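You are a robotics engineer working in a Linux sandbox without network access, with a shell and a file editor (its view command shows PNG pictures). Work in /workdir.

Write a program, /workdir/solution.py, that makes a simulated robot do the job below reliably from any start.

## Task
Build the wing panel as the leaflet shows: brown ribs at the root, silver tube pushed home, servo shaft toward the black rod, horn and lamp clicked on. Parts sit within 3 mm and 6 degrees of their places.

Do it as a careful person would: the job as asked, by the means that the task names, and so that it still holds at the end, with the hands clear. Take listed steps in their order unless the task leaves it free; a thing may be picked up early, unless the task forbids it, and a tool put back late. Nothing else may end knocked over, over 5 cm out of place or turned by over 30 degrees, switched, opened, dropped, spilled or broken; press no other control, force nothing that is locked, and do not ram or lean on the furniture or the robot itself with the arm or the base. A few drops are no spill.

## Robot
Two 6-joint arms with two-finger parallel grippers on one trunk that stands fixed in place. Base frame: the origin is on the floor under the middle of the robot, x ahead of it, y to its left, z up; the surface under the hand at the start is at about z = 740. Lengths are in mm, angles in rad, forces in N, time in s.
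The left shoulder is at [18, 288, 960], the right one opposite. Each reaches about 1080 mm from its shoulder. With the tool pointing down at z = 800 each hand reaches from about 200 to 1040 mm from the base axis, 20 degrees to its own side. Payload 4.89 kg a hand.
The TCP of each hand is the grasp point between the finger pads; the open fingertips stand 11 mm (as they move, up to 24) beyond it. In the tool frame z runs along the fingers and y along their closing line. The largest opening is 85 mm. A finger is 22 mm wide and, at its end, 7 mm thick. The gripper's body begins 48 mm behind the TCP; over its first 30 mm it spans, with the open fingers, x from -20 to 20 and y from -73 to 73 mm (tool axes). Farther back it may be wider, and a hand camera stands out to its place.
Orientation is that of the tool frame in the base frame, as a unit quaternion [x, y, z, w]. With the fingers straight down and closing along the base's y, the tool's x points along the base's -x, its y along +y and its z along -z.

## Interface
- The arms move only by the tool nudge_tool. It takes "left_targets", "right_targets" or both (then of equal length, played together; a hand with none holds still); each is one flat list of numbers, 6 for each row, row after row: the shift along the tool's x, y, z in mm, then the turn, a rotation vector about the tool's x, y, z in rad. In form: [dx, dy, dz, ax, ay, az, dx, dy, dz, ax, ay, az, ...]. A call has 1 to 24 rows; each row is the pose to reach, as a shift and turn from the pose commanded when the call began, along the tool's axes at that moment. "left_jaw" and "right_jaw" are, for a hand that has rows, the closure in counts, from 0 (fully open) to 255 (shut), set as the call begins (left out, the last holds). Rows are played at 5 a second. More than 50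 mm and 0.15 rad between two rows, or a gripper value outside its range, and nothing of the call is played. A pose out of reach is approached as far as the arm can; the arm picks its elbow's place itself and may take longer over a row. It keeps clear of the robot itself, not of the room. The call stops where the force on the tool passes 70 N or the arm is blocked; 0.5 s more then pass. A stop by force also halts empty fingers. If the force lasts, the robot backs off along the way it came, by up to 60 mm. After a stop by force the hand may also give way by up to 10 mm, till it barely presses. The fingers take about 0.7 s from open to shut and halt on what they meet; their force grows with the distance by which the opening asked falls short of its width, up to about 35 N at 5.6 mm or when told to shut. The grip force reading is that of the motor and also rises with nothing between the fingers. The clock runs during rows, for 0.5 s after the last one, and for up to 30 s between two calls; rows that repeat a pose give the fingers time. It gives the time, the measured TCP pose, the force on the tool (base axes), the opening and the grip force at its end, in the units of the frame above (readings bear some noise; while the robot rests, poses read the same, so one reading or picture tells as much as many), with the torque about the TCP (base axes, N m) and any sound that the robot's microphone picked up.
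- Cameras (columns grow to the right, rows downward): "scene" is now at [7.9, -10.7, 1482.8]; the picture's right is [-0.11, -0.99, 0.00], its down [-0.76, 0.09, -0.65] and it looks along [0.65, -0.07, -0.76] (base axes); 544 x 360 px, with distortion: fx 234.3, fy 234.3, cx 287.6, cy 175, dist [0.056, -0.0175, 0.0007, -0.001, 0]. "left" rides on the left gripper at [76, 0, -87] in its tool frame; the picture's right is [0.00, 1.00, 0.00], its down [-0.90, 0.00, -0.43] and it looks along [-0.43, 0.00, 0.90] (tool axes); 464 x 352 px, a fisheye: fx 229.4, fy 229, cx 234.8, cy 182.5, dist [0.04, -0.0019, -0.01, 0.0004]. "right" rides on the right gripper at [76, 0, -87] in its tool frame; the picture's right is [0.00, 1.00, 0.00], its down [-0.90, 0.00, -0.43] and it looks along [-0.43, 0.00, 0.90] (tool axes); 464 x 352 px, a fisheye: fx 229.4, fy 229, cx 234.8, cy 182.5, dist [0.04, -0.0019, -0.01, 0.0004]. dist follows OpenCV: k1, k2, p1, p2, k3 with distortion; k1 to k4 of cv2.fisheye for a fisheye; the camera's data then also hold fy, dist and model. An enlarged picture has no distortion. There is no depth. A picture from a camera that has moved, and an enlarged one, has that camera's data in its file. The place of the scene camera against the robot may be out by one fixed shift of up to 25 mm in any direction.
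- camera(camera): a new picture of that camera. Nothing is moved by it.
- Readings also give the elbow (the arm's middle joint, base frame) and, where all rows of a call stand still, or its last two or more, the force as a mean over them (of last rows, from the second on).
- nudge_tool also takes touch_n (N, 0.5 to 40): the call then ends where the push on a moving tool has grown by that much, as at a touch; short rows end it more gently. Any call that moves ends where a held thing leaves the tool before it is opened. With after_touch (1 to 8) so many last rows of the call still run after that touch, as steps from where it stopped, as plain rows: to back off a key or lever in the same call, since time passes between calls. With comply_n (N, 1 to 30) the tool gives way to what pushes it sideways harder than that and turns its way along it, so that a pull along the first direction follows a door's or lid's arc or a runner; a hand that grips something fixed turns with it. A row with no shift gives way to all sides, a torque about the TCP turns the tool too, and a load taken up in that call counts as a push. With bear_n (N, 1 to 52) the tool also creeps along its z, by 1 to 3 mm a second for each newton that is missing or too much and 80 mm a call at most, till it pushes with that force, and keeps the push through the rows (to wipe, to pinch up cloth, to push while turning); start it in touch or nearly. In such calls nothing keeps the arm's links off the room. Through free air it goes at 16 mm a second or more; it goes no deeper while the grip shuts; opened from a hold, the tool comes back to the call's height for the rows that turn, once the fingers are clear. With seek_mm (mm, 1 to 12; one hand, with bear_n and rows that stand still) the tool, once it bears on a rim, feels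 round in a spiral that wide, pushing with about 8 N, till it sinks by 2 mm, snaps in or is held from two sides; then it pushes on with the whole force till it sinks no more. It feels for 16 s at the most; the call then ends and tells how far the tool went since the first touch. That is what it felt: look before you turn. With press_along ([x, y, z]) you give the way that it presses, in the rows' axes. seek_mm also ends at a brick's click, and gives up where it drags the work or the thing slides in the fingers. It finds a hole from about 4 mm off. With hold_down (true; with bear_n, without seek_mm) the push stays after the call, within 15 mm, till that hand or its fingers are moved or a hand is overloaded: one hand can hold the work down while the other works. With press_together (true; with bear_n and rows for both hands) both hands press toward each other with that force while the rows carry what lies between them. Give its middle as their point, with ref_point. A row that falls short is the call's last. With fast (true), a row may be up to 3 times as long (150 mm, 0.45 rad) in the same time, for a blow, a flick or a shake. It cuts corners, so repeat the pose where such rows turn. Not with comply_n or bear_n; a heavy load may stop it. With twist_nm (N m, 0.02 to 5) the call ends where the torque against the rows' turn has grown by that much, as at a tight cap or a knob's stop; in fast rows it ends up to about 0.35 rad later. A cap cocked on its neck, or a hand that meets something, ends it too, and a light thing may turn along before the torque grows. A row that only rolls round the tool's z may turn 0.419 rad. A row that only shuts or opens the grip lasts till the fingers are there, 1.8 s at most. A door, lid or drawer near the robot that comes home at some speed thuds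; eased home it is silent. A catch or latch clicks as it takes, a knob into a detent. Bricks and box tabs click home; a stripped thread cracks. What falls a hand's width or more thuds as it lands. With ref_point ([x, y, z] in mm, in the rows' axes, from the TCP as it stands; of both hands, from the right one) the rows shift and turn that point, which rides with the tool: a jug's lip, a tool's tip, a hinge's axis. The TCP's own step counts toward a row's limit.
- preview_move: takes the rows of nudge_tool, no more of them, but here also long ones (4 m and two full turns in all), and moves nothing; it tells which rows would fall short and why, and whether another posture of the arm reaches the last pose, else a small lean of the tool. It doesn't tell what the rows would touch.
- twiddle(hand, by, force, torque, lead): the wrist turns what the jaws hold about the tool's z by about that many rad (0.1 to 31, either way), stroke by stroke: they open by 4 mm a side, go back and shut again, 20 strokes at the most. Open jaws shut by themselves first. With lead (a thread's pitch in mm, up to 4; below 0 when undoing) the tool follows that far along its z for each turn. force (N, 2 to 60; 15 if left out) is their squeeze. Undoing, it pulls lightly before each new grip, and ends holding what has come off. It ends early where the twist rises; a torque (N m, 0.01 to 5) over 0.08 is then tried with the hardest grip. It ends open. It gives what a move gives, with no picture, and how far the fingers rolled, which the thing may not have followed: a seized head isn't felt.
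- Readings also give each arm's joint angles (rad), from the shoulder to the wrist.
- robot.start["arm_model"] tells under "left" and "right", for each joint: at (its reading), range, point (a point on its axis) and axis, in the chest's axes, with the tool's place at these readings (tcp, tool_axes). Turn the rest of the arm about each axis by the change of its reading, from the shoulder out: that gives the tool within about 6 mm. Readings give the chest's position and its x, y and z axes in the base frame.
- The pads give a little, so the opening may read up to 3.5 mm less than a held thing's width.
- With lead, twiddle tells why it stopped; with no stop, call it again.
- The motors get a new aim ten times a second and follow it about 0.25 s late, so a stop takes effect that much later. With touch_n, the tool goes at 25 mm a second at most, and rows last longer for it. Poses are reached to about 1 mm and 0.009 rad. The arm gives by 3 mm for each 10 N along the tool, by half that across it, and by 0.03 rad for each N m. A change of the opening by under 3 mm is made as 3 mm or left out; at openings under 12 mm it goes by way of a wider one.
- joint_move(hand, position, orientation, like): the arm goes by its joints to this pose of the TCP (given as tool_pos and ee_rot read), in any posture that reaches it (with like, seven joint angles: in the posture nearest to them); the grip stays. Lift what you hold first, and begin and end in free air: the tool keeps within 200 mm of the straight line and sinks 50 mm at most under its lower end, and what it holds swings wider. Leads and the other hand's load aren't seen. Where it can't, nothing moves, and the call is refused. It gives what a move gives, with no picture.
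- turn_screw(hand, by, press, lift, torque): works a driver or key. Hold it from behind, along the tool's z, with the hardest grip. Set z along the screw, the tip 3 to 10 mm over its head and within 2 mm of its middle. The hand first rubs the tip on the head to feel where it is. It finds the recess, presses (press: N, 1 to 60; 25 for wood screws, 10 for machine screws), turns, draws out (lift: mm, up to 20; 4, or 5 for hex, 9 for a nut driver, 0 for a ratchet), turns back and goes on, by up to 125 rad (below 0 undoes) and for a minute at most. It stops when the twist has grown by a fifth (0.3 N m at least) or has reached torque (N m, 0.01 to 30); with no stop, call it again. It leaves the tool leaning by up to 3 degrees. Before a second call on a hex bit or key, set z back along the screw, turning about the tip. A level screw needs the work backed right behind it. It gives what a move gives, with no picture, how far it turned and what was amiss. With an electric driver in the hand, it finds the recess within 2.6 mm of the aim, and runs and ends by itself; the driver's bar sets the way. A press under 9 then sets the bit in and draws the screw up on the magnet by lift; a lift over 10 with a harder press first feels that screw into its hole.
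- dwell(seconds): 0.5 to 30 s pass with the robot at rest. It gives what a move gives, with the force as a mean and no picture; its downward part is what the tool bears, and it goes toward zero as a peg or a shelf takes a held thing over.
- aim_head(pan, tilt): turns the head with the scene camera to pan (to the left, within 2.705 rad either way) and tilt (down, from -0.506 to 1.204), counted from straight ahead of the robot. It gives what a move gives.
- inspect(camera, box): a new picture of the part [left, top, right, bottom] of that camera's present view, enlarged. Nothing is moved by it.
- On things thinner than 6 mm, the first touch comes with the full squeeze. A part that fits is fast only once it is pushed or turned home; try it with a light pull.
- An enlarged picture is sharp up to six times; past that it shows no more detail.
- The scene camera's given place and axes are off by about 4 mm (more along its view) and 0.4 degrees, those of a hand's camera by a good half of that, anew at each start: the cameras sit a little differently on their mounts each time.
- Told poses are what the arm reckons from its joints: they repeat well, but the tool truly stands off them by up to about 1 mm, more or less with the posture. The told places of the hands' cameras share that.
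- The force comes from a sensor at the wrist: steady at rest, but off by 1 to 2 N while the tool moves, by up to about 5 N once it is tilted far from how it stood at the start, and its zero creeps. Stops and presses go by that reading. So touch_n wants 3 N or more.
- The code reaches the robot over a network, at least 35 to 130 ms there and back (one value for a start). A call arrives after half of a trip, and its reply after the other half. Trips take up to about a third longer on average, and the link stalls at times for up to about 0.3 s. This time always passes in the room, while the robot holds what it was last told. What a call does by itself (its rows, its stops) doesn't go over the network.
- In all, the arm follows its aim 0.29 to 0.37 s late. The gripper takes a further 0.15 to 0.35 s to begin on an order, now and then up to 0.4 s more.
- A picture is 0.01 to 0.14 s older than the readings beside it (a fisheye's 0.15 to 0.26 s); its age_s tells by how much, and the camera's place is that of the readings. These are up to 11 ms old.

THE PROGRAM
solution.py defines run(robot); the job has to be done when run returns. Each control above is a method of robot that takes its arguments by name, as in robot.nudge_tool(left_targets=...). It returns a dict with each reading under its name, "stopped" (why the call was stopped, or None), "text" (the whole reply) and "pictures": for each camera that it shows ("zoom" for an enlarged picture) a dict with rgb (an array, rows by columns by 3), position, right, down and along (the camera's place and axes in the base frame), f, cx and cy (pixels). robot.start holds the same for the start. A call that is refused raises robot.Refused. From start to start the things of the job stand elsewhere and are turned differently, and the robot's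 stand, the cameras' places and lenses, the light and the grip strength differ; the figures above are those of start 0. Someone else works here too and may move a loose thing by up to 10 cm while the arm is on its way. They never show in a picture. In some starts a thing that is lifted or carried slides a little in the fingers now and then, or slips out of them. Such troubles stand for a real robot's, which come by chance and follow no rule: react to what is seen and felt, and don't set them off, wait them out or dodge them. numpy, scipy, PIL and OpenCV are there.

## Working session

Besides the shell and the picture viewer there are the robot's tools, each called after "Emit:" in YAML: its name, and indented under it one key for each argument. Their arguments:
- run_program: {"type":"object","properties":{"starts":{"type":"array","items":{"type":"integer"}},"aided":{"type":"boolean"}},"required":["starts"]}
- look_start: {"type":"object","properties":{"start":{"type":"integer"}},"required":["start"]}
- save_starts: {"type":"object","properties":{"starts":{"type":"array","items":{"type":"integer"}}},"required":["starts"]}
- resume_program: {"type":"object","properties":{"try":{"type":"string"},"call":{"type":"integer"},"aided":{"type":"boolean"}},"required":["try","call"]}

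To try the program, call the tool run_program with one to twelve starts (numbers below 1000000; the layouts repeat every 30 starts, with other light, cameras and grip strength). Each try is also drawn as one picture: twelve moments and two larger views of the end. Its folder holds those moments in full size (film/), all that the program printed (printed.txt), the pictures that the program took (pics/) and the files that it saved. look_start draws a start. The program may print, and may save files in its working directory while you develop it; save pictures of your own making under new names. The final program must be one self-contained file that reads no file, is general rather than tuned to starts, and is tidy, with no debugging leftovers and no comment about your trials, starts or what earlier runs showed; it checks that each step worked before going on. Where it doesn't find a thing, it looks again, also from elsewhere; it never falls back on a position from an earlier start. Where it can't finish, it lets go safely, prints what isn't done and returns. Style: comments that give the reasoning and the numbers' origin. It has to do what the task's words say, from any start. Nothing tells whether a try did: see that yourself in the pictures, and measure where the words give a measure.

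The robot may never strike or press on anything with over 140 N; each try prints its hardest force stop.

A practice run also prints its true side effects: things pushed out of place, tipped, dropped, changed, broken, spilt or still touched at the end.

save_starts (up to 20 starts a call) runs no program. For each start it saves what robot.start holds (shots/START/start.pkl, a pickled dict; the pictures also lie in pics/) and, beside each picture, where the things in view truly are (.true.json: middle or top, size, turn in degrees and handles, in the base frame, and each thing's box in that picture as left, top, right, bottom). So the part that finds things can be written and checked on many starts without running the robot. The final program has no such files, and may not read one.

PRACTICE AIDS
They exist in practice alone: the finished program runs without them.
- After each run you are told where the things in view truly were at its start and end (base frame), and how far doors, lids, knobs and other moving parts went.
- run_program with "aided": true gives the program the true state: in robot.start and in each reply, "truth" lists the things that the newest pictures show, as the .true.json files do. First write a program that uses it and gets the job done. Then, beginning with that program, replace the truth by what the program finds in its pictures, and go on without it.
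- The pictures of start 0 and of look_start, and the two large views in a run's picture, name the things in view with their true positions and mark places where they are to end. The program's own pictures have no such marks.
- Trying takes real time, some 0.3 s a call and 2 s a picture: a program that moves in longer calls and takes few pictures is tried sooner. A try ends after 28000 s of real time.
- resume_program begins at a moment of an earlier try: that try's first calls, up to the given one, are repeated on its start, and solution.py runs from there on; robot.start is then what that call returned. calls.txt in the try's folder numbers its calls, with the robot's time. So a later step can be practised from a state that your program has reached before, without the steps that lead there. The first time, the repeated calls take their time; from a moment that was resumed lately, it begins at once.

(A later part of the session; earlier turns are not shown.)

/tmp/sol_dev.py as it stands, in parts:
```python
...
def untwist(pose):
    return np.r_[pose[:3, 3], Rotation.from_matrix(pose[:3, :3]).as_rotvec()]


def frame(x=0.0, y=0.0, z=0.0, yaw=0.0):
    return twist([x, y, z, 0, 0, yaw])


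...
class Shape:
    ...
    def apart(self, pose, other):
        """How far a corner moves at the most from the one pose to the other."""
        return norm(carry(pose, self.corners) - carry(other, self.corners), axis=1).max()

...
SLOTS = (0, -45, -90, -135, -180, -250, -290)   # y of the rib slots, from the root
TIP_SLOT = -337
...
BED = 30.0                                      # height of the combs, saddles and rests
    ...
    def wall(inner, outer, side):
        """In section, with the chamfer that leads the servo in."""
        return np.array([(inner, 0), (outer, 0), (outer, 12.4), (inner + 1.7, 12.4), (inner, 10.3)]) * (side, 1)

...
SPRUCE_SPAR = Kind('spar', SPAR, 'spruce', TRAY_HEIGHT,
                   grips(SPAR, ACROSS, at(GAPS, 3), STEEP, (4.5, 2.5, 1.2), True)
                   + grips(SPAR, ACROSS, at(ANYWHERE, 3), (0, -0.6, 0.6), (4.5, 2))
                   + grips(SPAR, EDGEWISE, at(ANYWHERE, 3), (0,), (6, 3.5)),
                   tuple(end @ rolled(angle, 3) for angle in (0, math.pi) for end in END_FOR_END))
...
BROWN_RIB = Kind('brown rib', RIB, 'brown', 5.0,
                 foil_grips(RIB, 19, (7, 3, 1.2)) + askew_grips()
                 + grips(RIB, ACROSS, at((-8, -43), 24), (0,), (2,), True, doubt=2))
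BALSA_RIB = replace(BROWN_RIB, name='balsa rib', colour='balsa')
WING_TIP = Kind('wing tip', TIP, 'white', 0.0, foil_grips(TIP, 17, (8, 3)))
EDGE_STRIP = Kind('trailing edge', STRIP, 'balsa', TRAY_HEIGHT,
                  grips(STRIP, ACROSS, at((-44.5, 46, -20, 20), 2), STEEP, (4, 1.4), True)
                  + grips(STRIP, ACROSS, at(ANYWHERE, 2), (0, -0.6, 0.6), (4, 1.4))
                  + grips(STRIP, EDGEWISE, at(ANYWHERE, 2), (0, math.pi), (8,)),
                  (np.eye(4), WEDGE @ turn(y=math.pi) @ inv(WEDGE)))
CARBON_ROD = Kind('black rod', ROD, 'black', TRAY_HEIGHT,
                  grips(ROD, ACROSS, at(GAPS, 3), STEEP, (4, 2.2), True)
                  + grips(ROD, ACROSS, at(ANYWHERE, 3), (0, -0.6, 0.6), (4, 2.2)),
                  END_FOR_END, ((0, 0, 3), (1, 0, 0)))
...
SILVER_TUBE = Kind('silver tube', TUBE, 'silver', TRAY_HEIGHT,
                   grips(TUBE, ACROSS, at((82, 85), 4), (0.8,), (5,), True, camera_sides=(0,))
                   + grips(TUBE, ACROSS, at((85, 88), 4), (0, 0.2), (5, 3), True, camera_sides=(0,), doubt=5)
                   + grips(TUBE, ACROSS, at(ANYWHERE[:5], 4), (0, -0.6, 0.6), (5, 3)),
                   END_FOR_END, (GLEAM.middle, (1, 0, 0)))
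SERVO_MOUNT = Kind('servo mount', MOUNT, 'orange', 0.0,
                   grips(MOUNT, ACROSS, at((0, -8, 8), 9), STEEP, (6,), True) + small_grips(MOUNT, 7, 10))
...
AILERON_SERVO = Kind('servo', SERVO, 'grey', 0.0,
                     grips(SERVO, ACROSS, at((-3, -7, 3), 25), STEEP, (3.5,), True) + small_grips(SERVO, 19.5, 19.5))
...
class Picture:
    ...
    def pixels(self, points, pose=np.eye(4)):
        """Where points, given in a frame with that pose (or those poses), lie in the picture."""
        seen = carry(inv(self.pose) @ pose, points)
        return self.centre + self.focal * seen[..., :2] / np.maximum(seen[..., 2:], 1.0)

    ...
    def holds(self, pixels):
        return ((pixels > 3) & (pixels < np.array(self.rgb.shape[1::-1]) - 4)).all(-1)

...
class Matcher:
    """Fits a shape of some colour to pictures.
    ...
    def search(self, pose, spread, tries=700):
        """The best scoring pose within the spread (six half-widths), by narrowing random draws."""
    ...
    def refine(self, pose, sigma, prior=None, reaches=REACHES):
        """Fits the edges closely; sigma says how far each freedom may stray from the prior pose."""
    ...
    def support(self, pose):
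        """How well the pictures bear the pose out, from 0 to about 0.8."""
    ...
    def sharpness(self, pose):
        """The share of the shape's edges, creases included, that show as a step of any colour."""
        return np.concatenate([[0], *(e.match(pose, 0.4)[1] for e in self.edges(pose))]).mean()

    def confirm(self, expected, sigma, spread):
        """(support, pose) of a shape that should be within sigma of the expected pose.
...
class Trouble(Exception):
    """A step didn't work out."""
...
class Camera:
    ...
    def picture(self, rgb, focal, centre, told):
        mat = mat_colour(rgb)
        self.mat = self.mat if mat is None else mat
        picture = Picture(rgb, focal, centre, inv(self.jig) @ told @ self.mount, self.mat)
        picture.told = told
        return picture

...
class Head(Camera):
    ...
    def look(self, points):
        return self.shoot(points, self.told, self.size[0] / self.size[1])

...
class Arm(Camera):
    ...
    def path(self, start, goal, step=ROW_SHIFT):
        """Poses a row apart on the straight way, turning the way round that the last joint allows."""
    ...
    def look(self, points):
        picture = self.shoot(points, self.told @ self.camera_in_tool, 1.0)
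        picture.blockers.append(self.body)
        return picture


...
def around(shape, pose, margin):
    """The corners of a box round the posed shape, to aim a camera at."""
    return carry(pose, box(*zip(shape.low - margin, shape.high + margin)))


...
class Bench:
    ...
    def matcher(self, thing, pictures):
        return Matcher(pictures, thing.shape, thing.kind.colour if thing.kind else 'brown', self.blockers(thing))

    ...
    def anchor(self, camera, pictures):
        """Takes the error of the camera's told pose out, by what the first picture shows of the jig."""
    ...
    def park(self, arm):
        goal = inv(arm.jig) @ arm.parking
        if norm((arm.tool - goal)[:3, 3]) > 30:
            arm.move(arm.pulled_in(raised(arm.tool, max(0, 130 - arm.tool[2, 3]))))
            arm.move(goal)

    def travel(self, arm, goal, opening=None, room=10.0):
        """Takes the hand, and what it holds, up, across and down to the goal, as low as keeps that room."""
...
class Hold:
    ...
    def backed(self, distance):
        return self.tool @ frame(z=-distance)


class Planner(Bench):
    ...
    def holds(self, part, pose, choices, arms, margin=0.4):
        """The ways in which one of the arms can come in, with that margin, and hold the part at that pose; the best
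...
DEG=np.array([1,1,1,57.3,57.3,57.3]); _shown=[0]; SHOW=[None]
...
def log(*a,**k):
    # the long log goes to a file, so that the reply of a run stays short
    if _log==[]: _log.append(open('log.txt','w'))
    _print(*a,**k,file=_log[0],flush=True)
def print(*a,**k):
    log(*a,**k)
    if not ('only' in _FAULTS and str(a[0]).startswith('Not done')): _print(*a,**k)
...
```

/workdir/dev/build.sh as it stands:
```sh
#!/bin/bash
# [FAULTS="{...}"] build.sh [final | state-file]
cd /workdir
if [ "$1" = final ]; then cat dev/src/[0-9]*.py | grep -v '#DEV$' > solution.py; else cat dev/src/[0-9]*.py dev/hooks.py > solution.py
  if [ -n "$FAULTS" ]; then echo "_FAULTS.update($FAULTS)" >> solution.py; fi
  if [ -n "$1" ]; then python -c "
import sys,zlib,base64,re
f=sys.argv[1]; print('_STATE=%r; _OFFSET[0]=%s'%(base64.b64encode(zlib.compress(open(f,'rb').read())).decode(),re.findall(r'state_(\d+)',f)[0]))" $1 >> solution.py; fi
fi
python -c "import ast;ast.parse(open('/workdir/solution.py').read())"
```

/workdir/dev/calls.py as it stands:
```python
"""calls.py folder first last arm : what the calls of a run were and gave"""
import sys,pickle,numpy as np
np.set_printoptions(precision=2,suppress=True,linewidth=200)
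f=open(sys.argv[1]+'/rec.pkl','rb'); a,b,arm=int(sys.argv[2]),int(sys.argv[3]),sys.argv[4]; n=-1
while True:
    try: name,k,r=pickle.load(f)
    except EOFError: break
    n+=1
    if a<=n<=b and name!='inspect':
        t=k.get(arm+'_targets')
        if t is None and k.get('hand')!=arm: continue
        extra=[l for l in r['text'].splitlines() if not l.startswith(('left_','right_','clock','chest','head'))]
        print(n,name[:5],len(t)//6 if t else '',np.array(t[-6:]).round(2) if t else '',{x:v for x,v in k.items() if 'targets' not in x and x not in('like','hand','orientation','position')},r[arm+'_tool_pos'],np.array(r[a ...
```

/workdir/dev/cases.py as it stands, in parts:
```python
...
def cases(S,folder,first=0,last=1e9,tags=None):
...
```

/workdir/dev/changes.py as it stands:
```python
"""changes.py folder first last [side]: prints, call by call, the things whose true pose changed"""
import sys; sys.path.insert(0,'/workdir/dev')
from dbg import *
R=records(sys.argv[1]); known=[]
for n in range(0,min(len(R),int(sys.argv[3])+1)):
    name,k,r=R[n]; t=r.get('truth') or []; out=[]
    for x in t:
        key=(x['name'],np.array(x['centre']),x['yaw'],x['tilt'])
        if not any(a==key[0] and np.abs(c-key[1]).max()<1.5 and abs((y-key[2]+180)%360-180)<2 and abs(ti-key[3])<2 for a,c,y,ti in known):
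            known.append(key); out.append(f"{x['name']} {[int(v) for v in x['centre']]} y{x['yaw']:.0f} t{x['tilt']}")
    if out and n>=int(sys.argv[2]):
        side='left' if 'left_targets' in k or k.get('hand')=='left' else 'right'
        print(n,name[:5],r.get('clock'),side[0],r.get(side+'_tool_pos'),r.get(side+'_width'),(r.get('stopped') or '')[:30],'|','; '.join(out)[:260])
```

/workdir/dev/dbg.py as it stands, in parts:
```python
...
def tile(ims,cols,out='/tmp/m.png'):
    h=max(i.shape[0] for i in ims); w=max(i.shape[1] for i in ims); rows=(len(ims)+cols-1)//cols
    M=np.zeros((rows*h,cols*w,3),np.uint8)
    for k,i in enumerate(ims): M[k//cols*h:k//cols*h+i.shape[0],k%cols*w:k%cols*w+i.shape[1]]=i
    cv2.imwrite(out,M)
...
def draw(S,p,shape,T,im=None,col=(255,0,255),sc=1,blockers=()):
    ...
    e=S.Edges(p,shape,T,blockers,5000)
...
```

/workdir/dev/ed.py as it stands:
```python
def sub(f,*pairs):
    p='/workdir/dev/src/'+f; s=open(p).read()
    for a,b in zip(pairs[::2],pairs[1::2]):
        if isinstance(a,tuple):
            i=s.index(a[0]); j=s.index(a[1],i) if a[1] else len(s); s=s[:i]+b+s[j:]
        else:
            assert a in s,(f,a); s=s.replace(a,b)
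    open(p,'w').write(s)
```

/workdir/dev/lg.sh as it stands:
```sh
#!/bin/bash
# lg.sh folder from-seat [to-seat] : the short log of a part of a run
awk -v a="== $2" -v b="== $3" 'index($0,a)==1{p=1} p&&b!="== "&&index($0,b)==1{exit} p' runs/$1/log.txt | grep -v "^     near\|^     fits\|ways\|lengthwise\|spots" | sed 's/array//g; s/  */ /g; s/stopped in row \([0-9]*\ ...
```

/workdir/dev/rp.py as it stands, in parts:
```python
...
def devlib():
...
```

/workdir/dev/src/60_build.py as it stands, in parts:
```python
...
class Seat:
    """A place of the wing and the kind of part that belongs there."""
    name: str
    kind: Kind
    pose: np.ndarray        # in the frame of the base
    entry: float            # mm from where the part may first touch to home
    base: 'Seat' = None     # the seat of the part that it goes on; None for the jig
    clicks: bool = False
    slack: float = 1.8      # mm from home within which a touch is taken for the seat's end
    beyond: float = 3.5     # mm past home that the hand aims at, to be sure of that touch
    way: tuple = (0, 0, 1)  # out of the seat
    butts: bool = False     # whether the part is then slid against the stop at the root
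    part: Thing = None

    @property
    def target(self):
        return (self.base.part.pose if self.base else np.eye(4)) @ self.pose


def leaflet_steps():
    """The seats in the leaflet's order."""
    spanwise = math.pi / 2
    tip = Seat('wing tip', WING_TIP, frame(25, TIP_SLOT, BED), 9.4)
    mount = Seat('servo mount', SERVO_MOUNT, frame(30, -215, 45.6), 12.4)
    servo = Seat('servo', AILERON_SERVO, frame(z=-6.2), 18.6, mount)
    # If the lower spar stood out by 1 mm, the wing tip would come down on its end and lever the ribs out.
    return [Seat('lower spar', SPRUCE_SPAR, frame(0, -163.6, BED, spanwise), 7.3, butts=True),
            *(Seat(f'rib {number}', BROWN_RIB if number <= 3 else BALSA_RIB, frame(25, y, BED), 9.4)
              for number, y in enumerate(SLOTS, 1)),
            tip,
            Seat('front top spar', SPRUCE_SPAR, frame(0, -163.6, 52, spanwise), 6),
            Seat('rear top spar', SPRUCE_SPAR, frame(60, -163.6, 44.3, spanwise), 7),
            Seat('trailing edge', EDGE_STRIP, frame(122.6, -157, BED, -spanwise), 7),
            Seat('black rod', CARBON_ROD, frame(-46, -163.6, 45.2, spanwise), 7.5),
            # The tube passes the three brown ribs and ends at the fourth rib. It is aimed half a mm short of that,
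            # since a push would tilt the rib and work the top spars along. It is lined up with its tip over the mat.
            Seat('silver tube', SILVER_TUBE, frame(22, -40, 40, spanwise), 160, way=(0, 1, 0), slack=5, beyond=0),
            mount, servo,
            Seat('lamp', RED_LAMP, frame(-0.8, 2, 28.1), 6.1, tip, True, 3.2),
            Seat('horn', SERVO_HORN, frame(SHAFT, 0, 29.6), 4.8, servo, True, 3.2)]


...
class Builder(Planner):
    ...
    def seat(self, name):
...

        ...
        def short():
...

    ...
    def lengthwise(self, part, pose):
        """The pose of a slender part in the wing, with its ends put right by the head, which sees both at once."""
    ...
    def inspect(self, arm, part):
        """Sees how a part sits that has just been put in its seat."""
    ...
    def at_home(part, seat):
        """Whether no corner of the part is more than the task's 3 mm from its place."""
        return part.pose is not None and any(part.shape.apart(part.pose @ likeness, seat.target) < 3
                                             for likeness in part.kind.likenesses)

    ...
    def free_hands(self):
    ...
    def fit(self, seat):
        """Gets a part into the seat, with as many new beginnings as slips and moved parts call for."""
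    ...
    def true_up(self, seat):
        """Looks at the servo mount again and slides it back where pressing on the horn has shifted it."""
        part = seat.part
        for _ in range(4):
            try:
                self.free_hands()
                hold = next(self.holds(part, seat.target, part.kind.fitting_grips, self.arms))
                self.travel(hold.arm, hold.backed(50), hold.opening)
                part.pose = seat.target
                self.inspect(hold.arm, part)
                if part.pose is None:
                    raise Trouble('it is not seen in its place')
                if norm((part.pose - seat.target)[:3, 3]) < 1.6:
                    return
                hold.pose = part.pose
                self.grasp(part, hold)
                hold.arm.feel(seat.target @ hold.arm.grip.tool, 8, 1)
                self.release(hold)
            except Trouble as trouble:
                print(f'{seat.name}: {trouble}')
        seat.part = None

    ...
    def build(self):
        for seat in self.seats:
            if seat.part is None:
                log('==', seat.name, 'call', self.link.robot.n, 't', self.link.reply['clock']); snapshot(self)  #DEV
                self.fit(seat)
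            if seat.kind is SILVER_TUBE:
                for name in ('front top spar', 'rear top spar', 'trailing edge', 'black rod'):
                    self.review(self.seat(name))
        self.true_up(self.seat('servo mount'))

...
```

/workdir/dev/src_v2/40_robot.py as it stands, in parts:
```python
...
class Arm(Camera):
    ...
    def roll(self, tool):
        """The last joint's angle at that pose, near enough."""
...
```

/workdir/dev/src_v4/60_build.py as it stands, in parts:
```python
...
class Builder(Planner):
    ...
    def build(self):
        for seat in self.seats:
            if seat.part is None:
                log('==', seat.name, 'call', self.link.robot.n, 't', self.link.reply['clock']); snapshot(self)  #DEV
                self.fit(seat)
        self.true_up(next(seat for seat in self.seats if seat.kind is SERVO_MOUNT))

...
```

```bash
cd /workdir; sed -n 108,313p dev/src/20_models.py; python dev/cases.py runs/042_start1 390 393 3 1 confirm
```

```text
LONG_TRAY = Shape([box((-74, 74), (-52, 60), (0, 4))]
                  + [box((x - 5, x + 5), (-52, 60), (4, 18)) for x in (-69, 69)], 4.0)
TRAY_HEIGHT = 14.0
HOLDERS = (RACK, SPAR_TRAY, LONG_TRAY)
LEAFLET = Shape([prism_y(((0, 2), (150, 262), (200, 0), (3, 0)), (-212, 212))], 6.0)
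LEAFLET_FOOT = Shape([box((0, 50), (-212, 212), (0, 2))], 6.0)


# ------------------------------------------------------------------------------------------------- grips

DOWN = np.diag([-1.0, 1.0, -1.0, 1.0])      # the tool with its fingers down, closing along y, its camera toward -x
PAD = 11.0                                  # half the width of a finger
ACROSS, LENGTHWISE, EDGEWISE = np.eye(4), frame(yaw=math.pi / 2), turn(x=math.pi / 2)   # closing along y, x, z


def fingertip(width):
    """How far the fingers reach beyond the TCP at that opening; they swing on 57 mm links."""
    return math.sqrt(57 ** 2 - (width / 2 - 6.3) ** 2) - 32.8


# The joints at the forearm's end fit into a ball of 70 mm radius.
FOREARM_END = Shape([lathe(((30, -70), (70, -30), (70, 30), (30, 70)), sides=8)], 10.0)


@lru_cache(None)
def gripper(width, whole=True):
    """The gripper at that opening, in the tool's frame: body, palm and fingers; whole, with camera and wrist."""
    half, tip = width / 2, fingertip(width)
    solids = [box((-38, 38), (-42, 42), (-150, -70)), box((-20, 20), (-30, 30), (-70, -48))]
    solids += [box((38, 98), (-24, 24), (-125, -72)), lathe(((60, -150), (60, -300)), sides=8)] * whole
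    for side in (1, -1):
        link = ((half + 7.5, tip - 6), (half + 16.5, tip - 16), (half + 20, tip - 40), (half + 7.5, tip - 40))
        knuckle = ((half + 2, tip - 38), (half + 24, tip - 38), (max(half + 31, 58), -62), (max(half + 31, 58), -78),
                   (8, -78))
        solids += [box((-PAD, PAD), (half * side, (half + 7.5) * side), (tip - 38, tip)),
                   prism_x(np.array(link) * (side, 1), (-8, 8)), prism_x(np.array(knuckle) * (side, 1), (-20, 20))]
    return Shape(solids, 4.0)


@lru_cache(None)
def bite(width):
    """The space between the fingers."""
    return Shape([box((-PAD, PAD), (-width / 2, width / 2), (fingertip(width) - 38, fingertip(width)))], 4.0)


@dataclass(frozen=True, eq=False)
class Grip:
    tool: np.ndarray        # the tool's pose in the part's frame
    contact: np.ndarray     # the place between the pads, in the tool's frame; the part can pivot about its y
    width: float
    cost: float             # about 1 for each thing that makes the grip less sure
    fitting: bool           # whether the part can go into the wing with it


def grips(shape, closing, places, leans, depths, fitting=False, offsets=(0,), camera_sides=(0, math.pi), doubt=0.0):
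    """Grips on the places (x, z) of a shape, the first place being the best.

    The tool leans about the closing line, and the place lies so deep between the pads and so far off their middle."""
    found = []
    for (rank, (x, z)), lean, side, depth, offset in product(enumerate(places), leans, camera_sides, depths, offsets):
        contact = frame(x, 0, z) @ closing
        tips = contact @ turn(y=lean) @ frame(yaw=side) @ DOWN @ frame(offset, 0, depth)
        points = carry(inv(tips), np.vstack([shape.points, shape.skin[0]]))
        between = points[(abs(points[:, 0]) < PAD) & (points[:, 2] < 0) & (points[:, 2] > -38), 1]
        width = np.ptp(between)
        tool = tips @ frame(0, between.min() + width / 2, -fingertip(width))
        cost = doubt + 0.3 * rank + 3 * (1 / depth - 1 / depths[0]) + abs(offset) / 6
        found.append(Grip(tool, inv(tool) @ contact, width, cost, fitting))
    return found


@dataclass(frozen=True, eq=False)
class Release:
    pose: np.ndarray        # of the part as it is let go, over the origin
    rest: float             # the slant at which it comes to lie
    topple: float           # the angle by which it tips till then
    cost: float


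@dataclass(frozen=True, eq=False)
class Kind:
    """What there is to know about one sort of part."""
    name: str
    shape: Shape
    colour: str
    shelf: float                        # the height at which it is laid out
    grips: list
    likenesses: tuple = (np.eye(4),)    # turns after which it is the same part
    axis: tuple = None                  # a point and the direction of the line that it is round about

    @property
    def fitting_grips(self):
        return [grip for grip in self.grips if grip.fitting]

    @cached_property
    def releases(self):
        """The ways to let the part go on the table; the more upright it ends and the less it topples, the better.

        A small part can be let go tilted, if it would tip onto the same side from 0.17 rad more or less."""
        shape, found = self.shape, []
        if shape.radius > 50:
            poses = [np.eye(4), *(shape.settle(turn(x=angle)) for angle in (math.pi / 2, -math.pi / 2))]
        else:
            poses = [turn(*axis * angle) for axis, angle in product(np.eye(3)[:2], FINELY_ROUND)
                     if np.ptp([slant(shape.settle(turn(*axis * (angle + off)))) for off in (-0.17, 0, 0.17)]) < 0.2]
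        for pose in poses:
            rest = shape.settle(pose)
            topple = norm(arc(pose[2, :3], rest[2, :3]))
            pose = shifted(pose, -np.r_[carry(pose, shape.middle)[:2], shape.bottom(pose)])
            found += [Release(pose @ likeness, round(slant(rest), 1), topple, 3 * slant(rest) + 6 * topple)
                      for likeness in self.likenesses]
        return found

    def plain(self, pose):
        """Of the poses that look the same, the most upright; a round part is turned till its y is level."""
        if self.axis:
            point, direction = carry(pose, self.axis[0]), pose[:3, :3] @ self.axis[1]
            level = np.cross(UP, direction)
            if norm(level) > 0.1:
                pose = pivoted(pose, point, direction * math.atan2(np.cross(pose[:3, 1], level) @ direction,
                                                                   pose[:3, 1] @ level))
        return min((pose @ likeness for likeness in self.likenesses), key=lambda pose: round(slant(pose), 3))


def at(xs, z):
    return [(x, z) for x in xs]


def rolled(angle, z):
    return frame(z=z) @ turn(x=angle) @ frame(z=-z)


# With its fitting grips a part is taken as it is laid out. The others set it right after a fall: a long part is
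# handed to the other hand, and a small one turns by a quarter as the tool swings from one side to the other.
STEEP = (0, -0.2, 0.2, -0.4, 0.4)
EITHER_FACE = (0, -0.35, 0.35, math.pi, math.pi - 0.35, math.pi + 0.35)
FINELY_ROUND = np.arange(48) * math.tau / 48
ALL_ROUND = FINELY_ROUND[::2]
CORNERS = (0, -5, 5, -8.5, 8.5)     # close to the table, a leaning tool gets at a small part only with a corner
END_FOR_END = (np.eye(4), frame(yaw=math.pi))
GAPS = (6.5, 51.5, -51)             # where the fingers on a long part pass between ribs, saddles and rests
ANYWHERE = (0, 30, -30, 60, -60, 90, -90, 120, -120, 150, -150)


def foil_grips(shape, z, depths):
    """By the faces, or by top and bottom, preferably where those run nearly parallel."""
    return (grips(shape, ACROSS, at((0, -10, 10, 25, -30, 40, -48), z), STEEP, (9, 5), True)
            + grips(shape, ACROSS, at((-25, 0, 25, -50, 50), 10), (-0.7, 0.7, *EITHER_FACE[3:]), (7, 1))
            + grips(shape, EDGEWISE, at((-25, -10, -42, 12, 42, -58, 58), 10), EITHER_FACE, depths))


def askew_grips():
    """For a rib that lies aslant on the rack, where the tool cannot lean with it: the fingers go round both edges."""
    return [grip for skew in (0.25, -0.25, 0.5, -0.5, 0.7, -0.7)
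            for grip in grips(RIB, EDGEWISE @ turn(x=skew), at((-10, -25, 8), 14), (0, math.pi),
                              14 * abs(math.sin(skew)) + np.array([3, 1, 0]), doubt=1 + 3 * abs(skew))]


def small_grips(shape, z, lengthwise_z, skews=(0,)):
    """From all round, with either closing line that lets the part turn upright; the third gets it out of a corner."""
    found = grips(shape, ACROSS, [(0, z)], FINELY_ROUND, (5, 2.7), offsets=CORNERS)
    for skew in skews:
        found += grips(shape, frame(yaw=skew) @ LENGTHWISE, [(0, lengthwise_z)], ALL_ROUND, (5, 2.7), offsets=CORNERS)
    return found + grips(shape, EDGEWISE, [(0, shape.middle[2])], ALL_ROUND, (5, 2.7, 1), offsets=CORNERS[:3], doubt=1)


SPRUCE_SPAR = Kind('spar', SPAR, 'spruce', TRAY_HEIGHT,
                   grips(SPAR, ACROSS, at(GAPS, 3), STEEP, (4.5, 2.5, 1.2), True)
                   + grips(SPAR, ACROSS, at(ANYWHERE, 3), (0, -0.6, 0.6), (4.5, 2))
                   + grips(SPAR, EDGEWISE, at(ANYWHERE, 3), (0,), (6, 3.5)),
                   tuple(end @ rolled(angle, 3) for angle in (0, math.pi) for end in END_FOR_END))
# Close to a neighbour, only the fingers' thin ends fit beside a rib.
BROWN_RIB = Kind('brown rib', RIB, 'brown', 5.0,
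                 foil_grips(RIB, 19, (7, 3, 1.2)) + askew_grips()
                 + grips(RIB, ACROSS, at((-8, -43), 24), (0,), (2,), True, doubt=2))
BALSA_RIB = replace(BROWN_RIB, name='balsa rib', colour='balsa')
WING_TIP = Kind('wing tip', TIP, 'white', 0.0, foil_grips(TIP, 17, (8, 3)))
EDGE_STRIP = Kind('trailing edge', STRIP, 'balsa', TRAY_HEIGHT,
                  grips(STRIP, ACROSS, at((-44.5, 46, -20, 20), 2), STEEP, (4, 1.4), True)
                  + grips(STRIP, ACROSS, at(ANYWHERE, 2), (0, -0.6, 0.6), (4, 1.4))
                  + grips(STRIP, EDGEWISE, at(ANYWHERE, 2), (0, math.pi), (8,)),
                  (np.eye(4), WEDGE @ turn(y=math.pi) @ inv(WEDGE)))
CARBON_ROD = Kind('black rod', ROD, 'black', TRAY_HEIGHT,
                  grips(ROD, ACROSS, at(GAPS, 3), STEEP, (4, 2.2), True)
                  + grips(ROD, ACROSS, at(ANYWHERE, 3), (0, -0.6, 0.6), (4, 2.2)),
                  END_FOR_END, ((0, 0, 3), (1, 0, 0)))
# The tube is taken by the end that stays outside the wing: best with the tool leaning back so far that the hand's
# camera sees the other end and the hole that it has to enter, else upright.
SILVER_TUBE = Kind('silver tube', TUBE, 'silver', TRAY_HEIGHT,
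                   grips(TUBE, ACROSS, at((82, 85), 4), (0.8,), (5,), True, camera_sides=(0,))
                   + grips(TUBE, ACROSS, at((85, 88), 4), (0, 0.2), (5, 3), True, camera_sides=(0,), doubt=5)
                   + grips(TUBE, ACROSS, at(ANYWHERE[:5], 4), (0, -0.6, 0.6), (5, 3)),
                   END_FOR_END, (GLEAM.middle, (1, 0, 0)))
SERVO_MOUNT = Kind('servo mount', MOUNT, 'orange', 0.0,
                   grips(MOUNT, ACROSS, at((0, -8, 8), 9), STEEP, (6,), True) + small_grips(MOUNT, 7, 10))
# The servo is taken above the mount's rim.
AILERON_SERVO = Kind('servo', SERVO, 'grey', 0.0,
                     grips(SERVO, ACROSS, at((-3, -7, 3), 25), STEEP, (3.5,), True) + small_grips(SERVO, 19.5, 19.5))
# On its side, the horn lies askew by 0.11 rad, since its lever is narrower than its hub.
SERVO_HORN = Kind('horn', HORN, 'white', 0.0,
                  grips(HORN, ACROSS, at((0,), 4.5), STEEP, (2.7,), True, (0, -4, 4, -7, 7))
                  + small_grips(HORN, 4.5, 7.9, (-0.11, 0.11)))
RED_LAMP = Kind('lamp', LAMP, 'red', 0.0,
                grips(LAMP, ACROSS, at((0,), 5), STEEP, (3,), True, (0, -5, 5))
                + grips(LAMP, ACROSS, at((0,), 6), ALL_ROUND, (2.7, 1.5), offsets=CORNERS),
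                tuple(frame(yaw=angle) for angle in ALL_ROUND[::2]), ((0, 0, 0), (0, 0, 1)))
```

View /tmp/m.png

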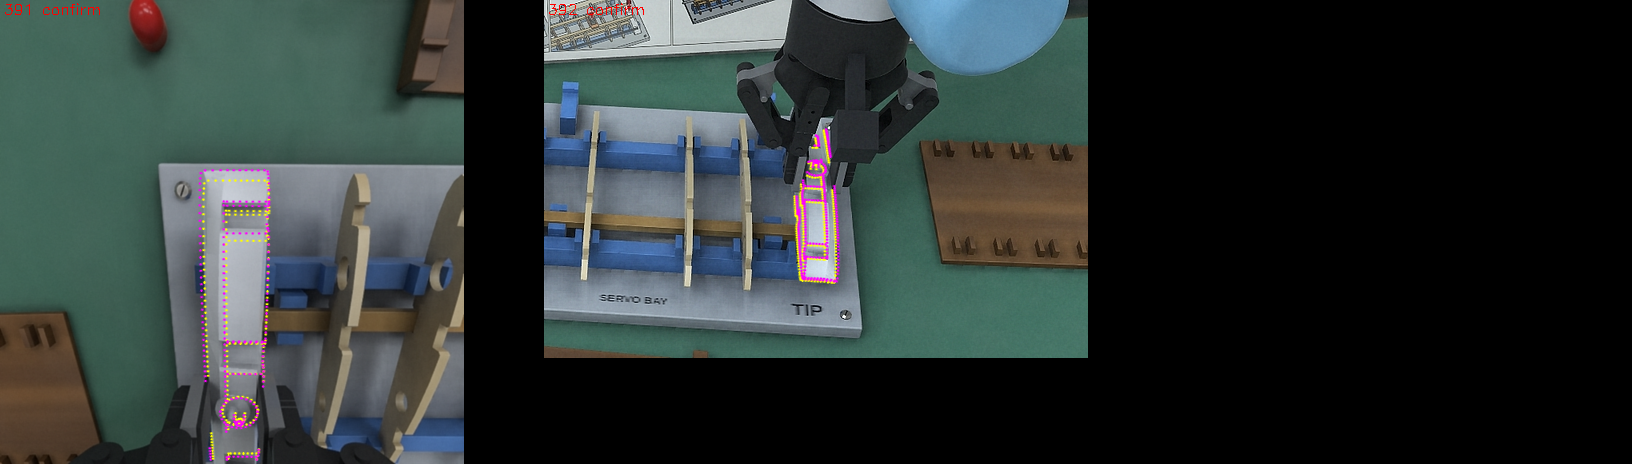

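```bash
cd /workdir; cat > /tmp/t6.py <<'E'
import sys,glob; sys.path.insert(0,'/workdir/dev')
from cases import *
S=devlib(); S.show=lambda *a:None; S.log=lambda *a:None
for d in sorted(glob.glob('runs/042*')):
  for tag,pictures,items,extra in cases(S,d,250,480,['confirm']):
    sh,T,bl=items[0]; colour,exp,sigma,spread,axes=extra
    if sh is S.TIP and spread[1]==0:
        m=S.Matcher(pictures,sh,colour,bl,axes); out=[]
        for sp in (spread,(6,0,5,.17,.12,0),(6,1,5,.2,.12,0)):
            seen,P=m.confirm(exp,sigma,sp); out.append(f'{seen:.2f} {(S.untwist(S.inv(exp)@P)*S.DEG).round(1)}')
        print(d[-1],pictures[0].call,*out,sep=' | ')
E
python /tmp/t6.py | sed 's/  */ /g'
```

```text
0 | 290 | 0.48 [-0.6 -0.2 -0.1 -0.1 -0.1 -0. ] | 0.48 [-0.6 -0.2 -0.1 -0.1 -0.1 -0. ] | 0.48 [-0.6 -0.2 -0.1 -0.1 -0.1 -0. ]
1 | 391 | 0.39 [ 2.9 0.4 -5.2 0. -0.2 -0.2] | 0.44 [-1.5 1.4 0.2 7.1 -0.1 -0.2] | 0.44 [-1.4 1.4 0. 7.3 -0.1 -0.2]
1 | 394 | 0.36 [-0.2 0.2 -0. -0. 0. -0.1] | 0.36 [-0.2 0.2 -0. -0. 0. -0.1] | 0.47 [-3.2 1.3 3.8 8.2 0.5 -0.2]
1 | 400 | 0.36 [-0.1 -0.2 -0. 0. 0. -0.1] | 0.36 [-0.1 -0.2 -0. 0. 0. -0.1] | 0.48 [-2.7 0.8 3.9 8.4 0. -0.3]
2 | 260 | 0.46 [0.3 0.4 0.2 0. 0.1 0.2] | 0.46 [0.3 0.4 0.2 0. 0.1 0.2] | 0.46 [0.3 0.4 0.2 0. 0.1 0.2]
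3 | 265 | 0.47 [-0.5 0.2 0.2 -0. 0.2 -0. ] | 0.47 [-0.5 0.2 0.2 -0. 0.2 -0. ] | 0.47 [-0.5 0.2 0.2 -0. 0.2 -0. ]
4 | 345 | 0.48 [-0.4 -0.1 0. -0. 0.1 -0.5] | 0.48 [-0.4 -0.1 0. -0. 0.1 -0.5] | 0.48 [-0.4 -0.1 0. -0. 0.1 -0.5]
5 | 261 | 0.48 [-0.5 0.1 0.3 -0.1 0.3 -0.2] | 0.48 [-0.5 0.1 0.3 -0.1 0.3 -0.2] | 0.48 [-0.5 0.1 0.3 -0.1 0.3 -0.2]
6 | 266 | 0.49 [-0.7 0.3 0.1 -0.1 0.2 -0.2] | 0.49 [-0.7 0.3 0.1 -0.1 0.2 -0.2] | 0.49 [-0.7 0.3 0.1 -0.1 0.2 -0.2]
7 | 262 | 0.45 [ 0. -0.3 0. 0. 0. 0.1] | 0.45 [ 0. -0.3 0. 0. 0. 0.1] | 0.45 [ 0. -0.3 0. 0. 0. 0.1]
```

```bash
cd /workdir; python dev/calls.py runs/042_start1 108 113 right 300 | cut -c1-420; grep -h "DROP" runs/042*/log.txt | cut -c1-120;  dev/lg.sh 042_start4 "rib 7" "wing" | cut -c1-120; python dev/changes.py runs/042_start4 235 330 | cut -c1-220 | head -40
```

```text
108 nudge 2 [ 0.01  0.01 10.49  0.   -0.   -0.  ] {'right_jaw': 213} [735.7, -354.0, 807.1] [-0.1   0.66  0.    1.59  2.25  1.57 -0.13] [-0.2, 0.0, 0.3] right joints allow a turn about the tool's z of: [3.142, -2.793]
109 nudge 9 [ 0. -0. 30.  0. -0.  0.] {'touch_n': 5} [736.1, -353.9, 777.3] [-0.1   0.71  0.    1.6   2.31  1.57 -0.13] [-0.1, 0.1, 1.0] right joints allow a turn about the tool's z of: [3.142, -2.793]
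110 nudge 1 [-0.01 -0.39 -0.39 -0.   -0.   -0.  ] {'right_jaw': 255} [736.1, -353.9, 777.2] [-0.1   0.71  0.    1.6   2.31  1.57 -0.13] [0.1, 0.1, 1.0] right joints allow a turn about the tool's z of: [3.142, -2.793]
111 nudge 1 [ 0.   0.   0.1  0.   0.  -0. ] {} [736.1, -353.9, 777.2] [-0.1   0.71  0.    1.6   2.31  1.57 -0.13] [0.1, 0.0, 0.8] right joints allow a turn about the tool's z of: [3.142, -2.793]
112 nudge 2 [ -0.05  -0.02 -25.    -0.    -0.    -0.  ] {} [735.9, -354.0, 801.8] [-0.1   0.67  0.    1.59  2.26  1.57 -0.13] [0.3, 0.2, 0.6] right joints allow a turn about the tool's z of: [3.142, -2.793] | stopped in row 2 (right hand): the held thing left the tool; the commanded pose is now the measured one
113 nudge 2 [ -0.05  -0.02 -25.    -0.    -0.    -0.  ] {} [735.9, -353.9, 826.6] [-0.1   0.63  0.    1.58  2.21  1.57 -0.13] [0.1, -0.2, -0.1] right joints allow a turn about the tool's z of: [3.142, -2.793]
   DROP at [  42.28 -451.16   30.31    0.19    0.06   -3.51] width 0.0 call 87
   DROP at [  68.25 -569.44   29.98   -0.05   -0.07    1.8 ] width 0.0 call 112
   DROP at [  64.66 -449.03   31.28    0.18   -0.13    1.65] width 0.0 call 190
   DROP at [  67.2  -539.62   31.54    0.3    -0.1     1.96] width 0.0 call 286
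== rib 7 call 223 t 287.0
 sight [1.07 -0.31 0.29 -0. -0.04 -0.55] 0.66
 grasp right [0. 0. 19.] dir [0. 0. -1.] w 4.0 lean 0.0 roll -0.03 cost 0.0 call 230
 closed 4.0 miss [-0.19 -0.11 -0.14 -0.07 0. -0.12] force [0.1, -0.3, -0.1]
 held [0.04 -0.22 -0.14 0.13 -0.1 -0.43] 0.61 call 240
 feel [0. 0.] [0.73 0.38 5.26 0.2 0.24 -0.04] [-0.4, 0.1, 0.8] stop
 held [-0.23 0.04 -0.29 0.12 -0.23 0.04] 0.66 call 246
 feel [0. 0.] [0.09 0.53 5.22 0.32 0.01 0.02] [-0.4, 0.7, 0.4] stop
 feel [1. 0.] [0.99 0.43 5.12 -0.02 0.01 0.02] [-0.7, 0.8, 0.4] stop
 feel [-1. 0.] [-0.61 0.42 5.02 -0.02 0.01 0.02] [0.1, 0.9, 1.5] stop
 feel [0. 1.] [-0.32 0.62 5.02 -0.02 0.01 0.02] [-0.6, 0.6, 0.9] stop
 feel [0. -1.] [-0.31 -0.08 5.12 -0.02 0.01 0.02] [0.3, 1.8, 0.6] stop
 feel [2. 0.] [1.12 -0.27 5.12 -0.02 0.12 0.02] [-3.8, 1.1, 2.1] stop
 feel [-2. 0.] [-0.57 -0.21 5.22 0.1 -0.22 0.02] [2.6, 1.3, 1.3] stop
 held [0.04 -0.06 -0.28 0.15 -0.3 -0.03] 0.65 call 264
 feel [0. 0.] [0.47 0.14 4.93 0.13 -0.18 0.] [-0.3, 0.6, 0.8] stop
 feel [1. 0.] [0.67 0.14 4.93 0.13 -0.18 0.] [-0.5, 0.9, 0.2] stop
 feel [-1. 0.] [-0.63 0.03 4.93 0.13 -0.18 0.] [-0.5, 0.6, 1.1] stop
 feel [0. 1.] [0.07 0.44 4.93 0.13 -0.18 0.] [-0.3, 0.2, 1.0] stop
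 feel [0. -1.] [0.27 -0.26 4.93 0.13 -0.18 0.] [0.3, 0.9, 0.5] stop
 feel [2. 0.] [0.87 -0.06 4.93 0.13 -0.18 0.] [-3.0, 0.7, 1.6] stop
 feel [-2. 0.] [-0.93 -0.17 4.83 0.13 -0.18 0.] [0.2, 0.0, 0.8] stop
rib 7: the rib 7 does not go home
 lay down [280. -560. 0. 0. 0. 90.01] call 280
 discover [275. -566. 15.] 0.61 (([280.11, -563.76, 13.19]), ([0.01, 1. , -0.]), ([-0., 0., 1.])) call 305
 sight [3.65 -0.3 0.28 0.02 -0. 0.27] 0.72
 grasp right [0. 0. 19.] dir [0. 0. -1.] w 4.0 lean 0.0 roll 1.69 cost 0.2 call 312
 closed 4.0 miss [0.5 0.13 0.4 -0.05 -0.29 0.06] force [0.0, 0.4, 0.5]
 held [0.06 -0.45 0.33 -0.02 0.24 -0.4] 0.67 call 322
 feel [-1. 0.] [-0.51 0.28 -0.27 -0.06 0.18 0.12] [-0.4, 0.2, 0.8] stop
 placed [-0.49 0.24 0.09 -0.02 0.1 0.01] 0.72
235 nudge 302.2 r [698.7, -416.8, 819.5] 4.0  | balsa rib [698, -416, 800] y-103 t0
237 nudge 305.4 r [642.9, -125.1, 826.0] 4.0  | balsa rib [643, -125, 800] y-90 t3
238 nudge 306.5 r [642.9, -125.1, 820.0] 4.0  | balsa rib [643, -125, 794] y-91 t3
241 nudge 308.2 r [643.3, -125.1, 816.9] 4.0  | balsa rib [643, -125, 791] y-90 t2
242 nudge 310.4 r [644.2, -124.9, 809.4] 4.0 stopped in row 9 (right hand): | balsa rib [643, -125, 784] y-90 t0
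243 nudge 311.5 r [644.1, -124.8, 820.2] 4.0  | balsa rib [643, -125, 795] y-90 t0
247 nudge 314.2 r [643.9, -125.0, 816.2] 4.0  | balsa rib [643, -125, 791] y-90 t0
280 nudge 351.0 r [642.6, -125.3, 845.7] 4.0  | balsa rib [642, -125, 821] y-90 t0
282 nudge 355.1 r [895.4, -397.3, 819.2] 4.0  | balsa rib [896, -398, 791] y0 t1
283 nudge 356.1 r [895.8, -396.6, 799.3] 4.0  | balsa rib [896, -398, 772] y0 t1
284 nudge 358.6 r [895.9, -396.7, 782.3] 4.0 stopped in row 10 (right hand) | balsa rib [896, -398, 755] y0 t1
316 nudge 422.9 r [896.0, -397.9, 797.4] 4.0  | balsa rib [896, -397, 779] y-1 t0
317 nudge 423.9 r [895.9, -397.9, 819.2] 4.0  | balsa rib [896, -397, 800] y-1 t0
319 nudge 428.0 r [642.6, -125.5, 825.9] 4.0  | balsa rib [643, -125, 807] y-90 t0
320 nudge 429.1 r [642.8, -125.5, 819.3] 4.0  | balsa rib [643, -125, 801] y-90 t0
323 nudge 430.8 r [643.0, -124.7, 815.3] 4.0  | balsa rib [643, -124, 797] y-90 t0
```

```bash
cd /workdir; cat > /tmp/t7.py <<'E'
import sys,glob; sys.path.insert(0,'/workdir/dev')
from cases import *
S=devlib(); S.show=lambda *a:None; S.log=lambda *a:None; ims=[]
for tag,pictures,items,extra in cases(S,'runs/042_start4',238,248,['confirm']):
    sh,T,bl=items[0]; colour,exp,sigma,spread,axes=extra
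    m=S.Matcher(pictures,sh,colour,bl,axes)
    for dz in (0,-2,-4,-6,-7,-8,-10):
        P=m.refine(m.search(exp@S.frame(z=dz),(6,0,0,0,.05,0)),(2,.4,.3,.005,.02,.01))
        print(dz,round(m.support(P),2),[round(S.Matcher([p],sh,colour,bl).support(P),2) for p in pictures],round(m.sharpness(P),2),(S.untwist(S.inv(exp)@P)*S.DEG).round(1))
        if dz in(0,-7) and pictures[0].call>243:
            for p in pictures:
                im=draw(S,p,sh,P,None,(255,0,255),1.5,bl); c=int(p.pixels([sh.middle],P)[0,0]*1.5); ims.append(im[:540,max(c-130,0):c+130])
tile(ims,4)
E
python /tmp/t7.py
```

```text
0 0.66 [0.71, 0.6] 0.92 [ 0.5 -0.2  0.1  0.  -6.  -0.3]
-2 0.65 [0.68, 0.61] 0.92 [-0.1 -0.3 -2.   0.  -4.2 -0.3]
-4 0.66 [0.71, 0.6] 0.94 [ 0.4 -0.4 -4.   0.  -3.1 -0.4]
-6 0.66 [0.72, 0.59] 0.93 [ 0.3 -0.5 -5.9 -0.  -1.7 -0.4]
-7 0.66 [0.72, 0.59] 0.92 [ 0.1 -0.5 -6.9 -0.  -0.6 -0.5]
-8 0.65 [0.72, 0.57] 0.9 [ 0.1 -0.5 -8.   0.   2.2 -0.5]
-10 0.64 [0.71, 0.56] 0.89 [-0.6 -0.6 -9.9 -0.   3.6 -0.6]
0 0.66 [0.7, 0.62] 0.9 [-0.9  0.  -0.1  0.  -3.2  0.1]
-2 0.68 [0.7, 0.64] 0.92 [-1.3 -0.1 -2.1 -0.  -1.6  0.1]
-4 0.68 [0.69, 0.65] 0.92 [-2.  -0.2 -4.  -0.   0.3 -0. ]
-6 0.67 [0.69, 0.64] 0.91 [-2.4 -0.3 -5.9 -0.1  2.1 -0.1]
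-7 0.66 [0.72, 0.59] 0.87 [-1.2 -0.2 -7.  -0.1  5.2 -0.1]
-8 0.66 [0.72, 0.59] 0.88 [-1.2 -0.3 -7.8 -0.1  5.4 -0.1]
-10 0.66 [0.72, 0.58] 0.89 [-1.9 -0.4 -9.8 -0.1  6.8 -0.2]
```

View /tmp/m.png

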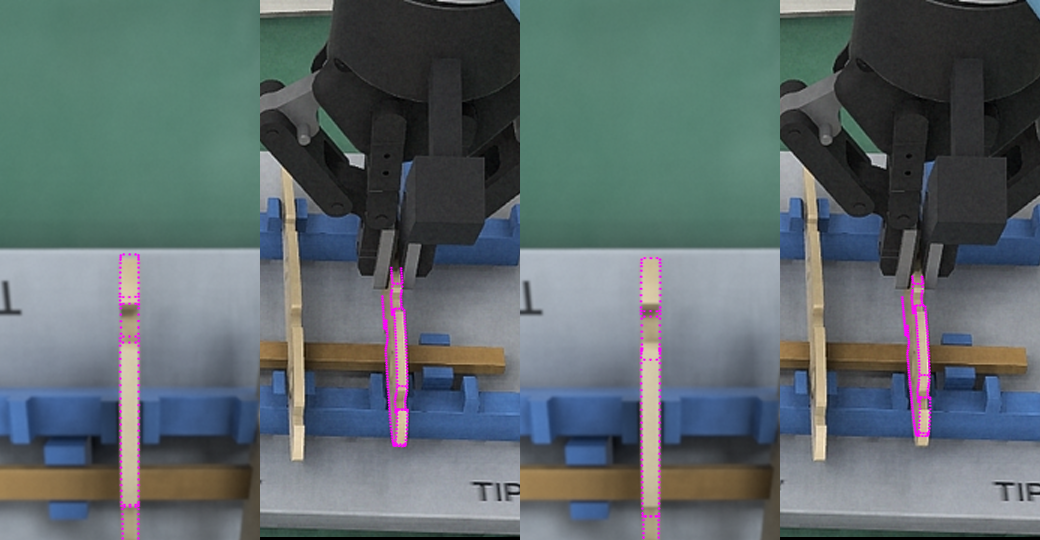

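```bash
cd /workdir; cat > /tmp/e2.py <<'E'
import sys; sys.path.insert(0,'/workdir/dev')
from ed import sub
sub('60_build.py',
'''    part: Thing = None

''','''    disturbs: tuple = ()    # the earlier seats whose parts its fitting can move
    part: Thing = None

''',
('''    tip = Seat('wing tip\'''','''            mount, servo,'''),
'''    # The lower spar butts against the root's stop, so that its other end stays short of the wing tip's wall.
    lower_spar = Seat('lower spar', SPRUCE_SPAR, frame(0, -163.6, BED, spanwise), 7.3, butts=True)
    ribs = [Seat(f'rib {number}', BROWN_RIB if number <= 3 else BALSA_RIB, frame(25, y, BED), 9.4)
            for number, y in enumerate(SLOTS, 1)]
    # A wing tip that comes down on the lower spar's end levers the ribs up, with too little force to be felt.
    tip = Seat('wing tip', WING_TIP, frame(25, TIP_SLOT, BED), 9.4, disturbs=ribs)
    long_parts = [Seat('front top spar', SPRUCE_SPAR, frame(0, -163.6, 52, spanwise), 6),
                  Seat('rear top spar', SPRUCE_SPAR, frame(60, -163.6, 44.3, spanwise), 7),
                  Seat('trailing edge', EDGE_STRIP, frame(122.6, -157, BED, -spanwise), 7),
                  Seat('black rod', CARBON_ROD, frame(-46, -163.6, 45.2, spanwise), 7.5)]
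    # The tube is lined up with its end over the mat, passes the three brown ribs and ends at the fourth rib. It is
    # aimed half a mm short of that, since ribs that it rocks work the long parts along.
    tube = Seat('silver tube', SILVER_TUBE, frame(22, -40, 40, spanwise), 160, way=(0, 1, 0), slack=5, beyond=0,
                disturbs=long_parts)
    mount = Seat('servo mount', SERVO_MOUNT, frame(30, -215, 45.6), 12.4)
    servo = Seat('servo', AILERON_SERVO, frame(z=-6.2), 18.6, mount)
''',
"            mount, servo,\n","    return [lower_spar, *ribs, tip, *long_parts, tube, mount, servo,\n",
'''    def seat(self, name):
        return next(seat for seat in self.seats if seat.name == name)

''','',
"self.true_up(self.seat('servo mount'))","self.true_up(next(seat for seat in self.seats if seat.kind is SERVO_MOUNT))",
'''        # A part can slide along the fingers' faces and pivot between them; the thin trailing edge can also roll.
''','''        # A part can slide along the fingers' faces and pivot between them; the two tapered ones can also roll.
''',
'''        spread = (6 * (not shape.slender), 0, 5, 0.12 * (part.kind is EDGE_STRIP), 0.12, 0)
''','''        aside, roll = {WING_TIP: (1.5, 0.2), EDGE_STRIP: (0, 0.12)}.get(part.kind, (0, 0))
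        spread = (6 * (not shape.slender), aside, 5, roll, 0.12, 0)
''',
'''            # That near home the part is in its guides; whether it sits right shows once the fingers are off it.
            return len(rubs) > 1 and short() < 4 and not seat.clicks
''','''            # That near home the part is in its guides, and may just have slid down the fingers, which hardly shows
            # in a picture. Whether it sits right is seen once they are off it.
            return len(rubs) > 1 and short() < min(7, seat.entry - 2) and not seat.clicks
''',
('''    def lengthwise(self, part, pose):''','''    def inspect(self'''),'',
'''        part.pose = self.lengthwise(part, pose) if part.shape.slender else pose
        log('   placed', untwist(inv(target) @ part.pose) * DEG, round(seen, 2))  #DEV
''','''        if part.shape.slender:
            self.park(arm)
            pictures = [self.head.look(around(part.shape, target, 40))]
            self.anchor(self.head, pictures)
            pose = self.matcher(part, pictures).lengthwise(pose, 70)
        log('   placed', untwist(inv(target) @ pose) * DEG, round(seen, 2))  #DEV
        part.pose = pose
''',
'''    def at_home(part, seat):
        """Whether no corner of the part is more than the task's 3 mm from its place."""
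        return part.pose is not None and any(part.shape.apart(part.pose @ likeness, seat.target) < 3
''','''    def at_home(part, seat, tolerance=3):
        """Whether no corner of the part is farther from its place than that; the task allows 3 mm."""
        return part.pose is not None and any(part.shape.apart(part.pose @ likeness, seat.target) < tolerance
''',
('''    def review(self, seat):''','''                if part.pose is None:
                    raise Trouble('it is not seen'''),
'''    def look_again(self, seat):
        """Sees how a fitted part sits by now; gives the hold from whose standoff it was seen."""
        part = seat.part
        self.free_hands()
        hold = next(self.holds(part, seat.target, part.kind.fitting_grips, self.arms), None)
        if hold is None:
            raise Trouble('no hand gets near it')
        self.travel(hold.arm, hold.backed(50), hold.opening)
        part.pose = seat.target
        self.inspect(hold.arm, part)
        return hold

    def review(self, seat):
        """Fits a part anew unless it is still well within its place."""
        log('== review', seat.name, 'call', self.link.robot.n)  #DEV
        try:
            self.look_again(seat)
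            if self.at_home(seat.part, seat, 2.4):
                return
        except Trouble as trouble:
            print(f'{seat.name}: {trouble}')
        print(f'{seat.name}: it may have moved')
        seat.part.placed, seat.part = False, None
        self.fit(seat)

    def true_up(self, seat):
        """Slides the servo mount back where pressing on the horn has shifted it."""
        part = seat.part
        for _ in range(4):
            try:
                hold = self.look_again(seat)
''',
('''            if seat.kind is SILVER_TUBE:
                for name in''','''        self.true_up(next'''),
'''                for earlier in seat.disturbs:
                    self.review(earlier)
''')
E
python /tmp/e2.py; dev/build.sh runs/042_start1/state_353.pkl; sed -n '/^def leaflet_steps/,/^TOP_SPARS/p;/def look_again/,/def finish/p' dev/src/60_build.py | grep -v '#DEV' | tail -62
```

```text
            Seat('lamp', RED_LAMP, frame(-0.8, 2, 28.1), 6.1, tip, True, 3.2),
            Seat('horn', SERVO_HORN, frame(SHAFT, 0, 29.6), 4.8, servo, True, 3.2)]


TOP_SPARS = Shape([box((-5, 5), (-339, 11), (52, 58)), box((55, 65), (-339, 11), (44.3, 50.3))])
    def look_again(self, seat):
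        """Sees how a fitted part sits by now; gives the hold from whose standoff it was seen."""
        part = seat.part
        self.free_hands()
        hold = next(self.holds(part, seat.target, part.kind.fitting_grips, self.arms), None)
        if hold is None:
            raise Trouble('no hand gets near it')
        self.travel(hold.arm, hold.backed(50), hold.opening)
        part.pose = seat.target
        self.inspect(hold.arm, part)
        return hold

    def review(self, seat):
        """Fits a part anew unless it is still well within its place."""
        try:
            self.look_again(seat)
            if self.at_home(seat.part, seat, 2.4):
                return
        except Trouble as trouble:
            print(f'{seat.name}: {trouble}')
        print(f'{seat.name}: it may have moved')
        seat.part.placed, seat.part = False, None
        self.fit(seat)

    def true_up(self, seat):
        """Slides the servo mount back where pressing on the horn has shifted it."""
        part = seat.part
        for _ in range(4):
            try:
                hold = self.look_again(seat)
                if part.pose is None:
                    raise Trouble('it is not seen in its place')
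                if norm((part.pose - seat.target)[:3, 3]) < 1.6:
                    return
                hold.pose = part.pose
                self.grasp(part, hold)
                hold.arm.feel(seat.target @ hold.arm.grip.tool, 8, 1)
                self.release(hold)
            except Trouble as trouble:
                print(f'{seat.name}: {trouble}')
        seat.part = None

    def prepare(self):
        self.find_jig()
        self.survey()
        for arm in self.arms:
            self.calibrate(arm)

    def build(self):
        for seat in self.seats:
            if seat.part is None:
                self.fit(seat)
                for earlier in seat.disturbs:
                    self.review(earlier)
        self.true_up(next(seat for seat in self.seats if seat.kind is SERVO_MOUNT))

    def finish(self):
```

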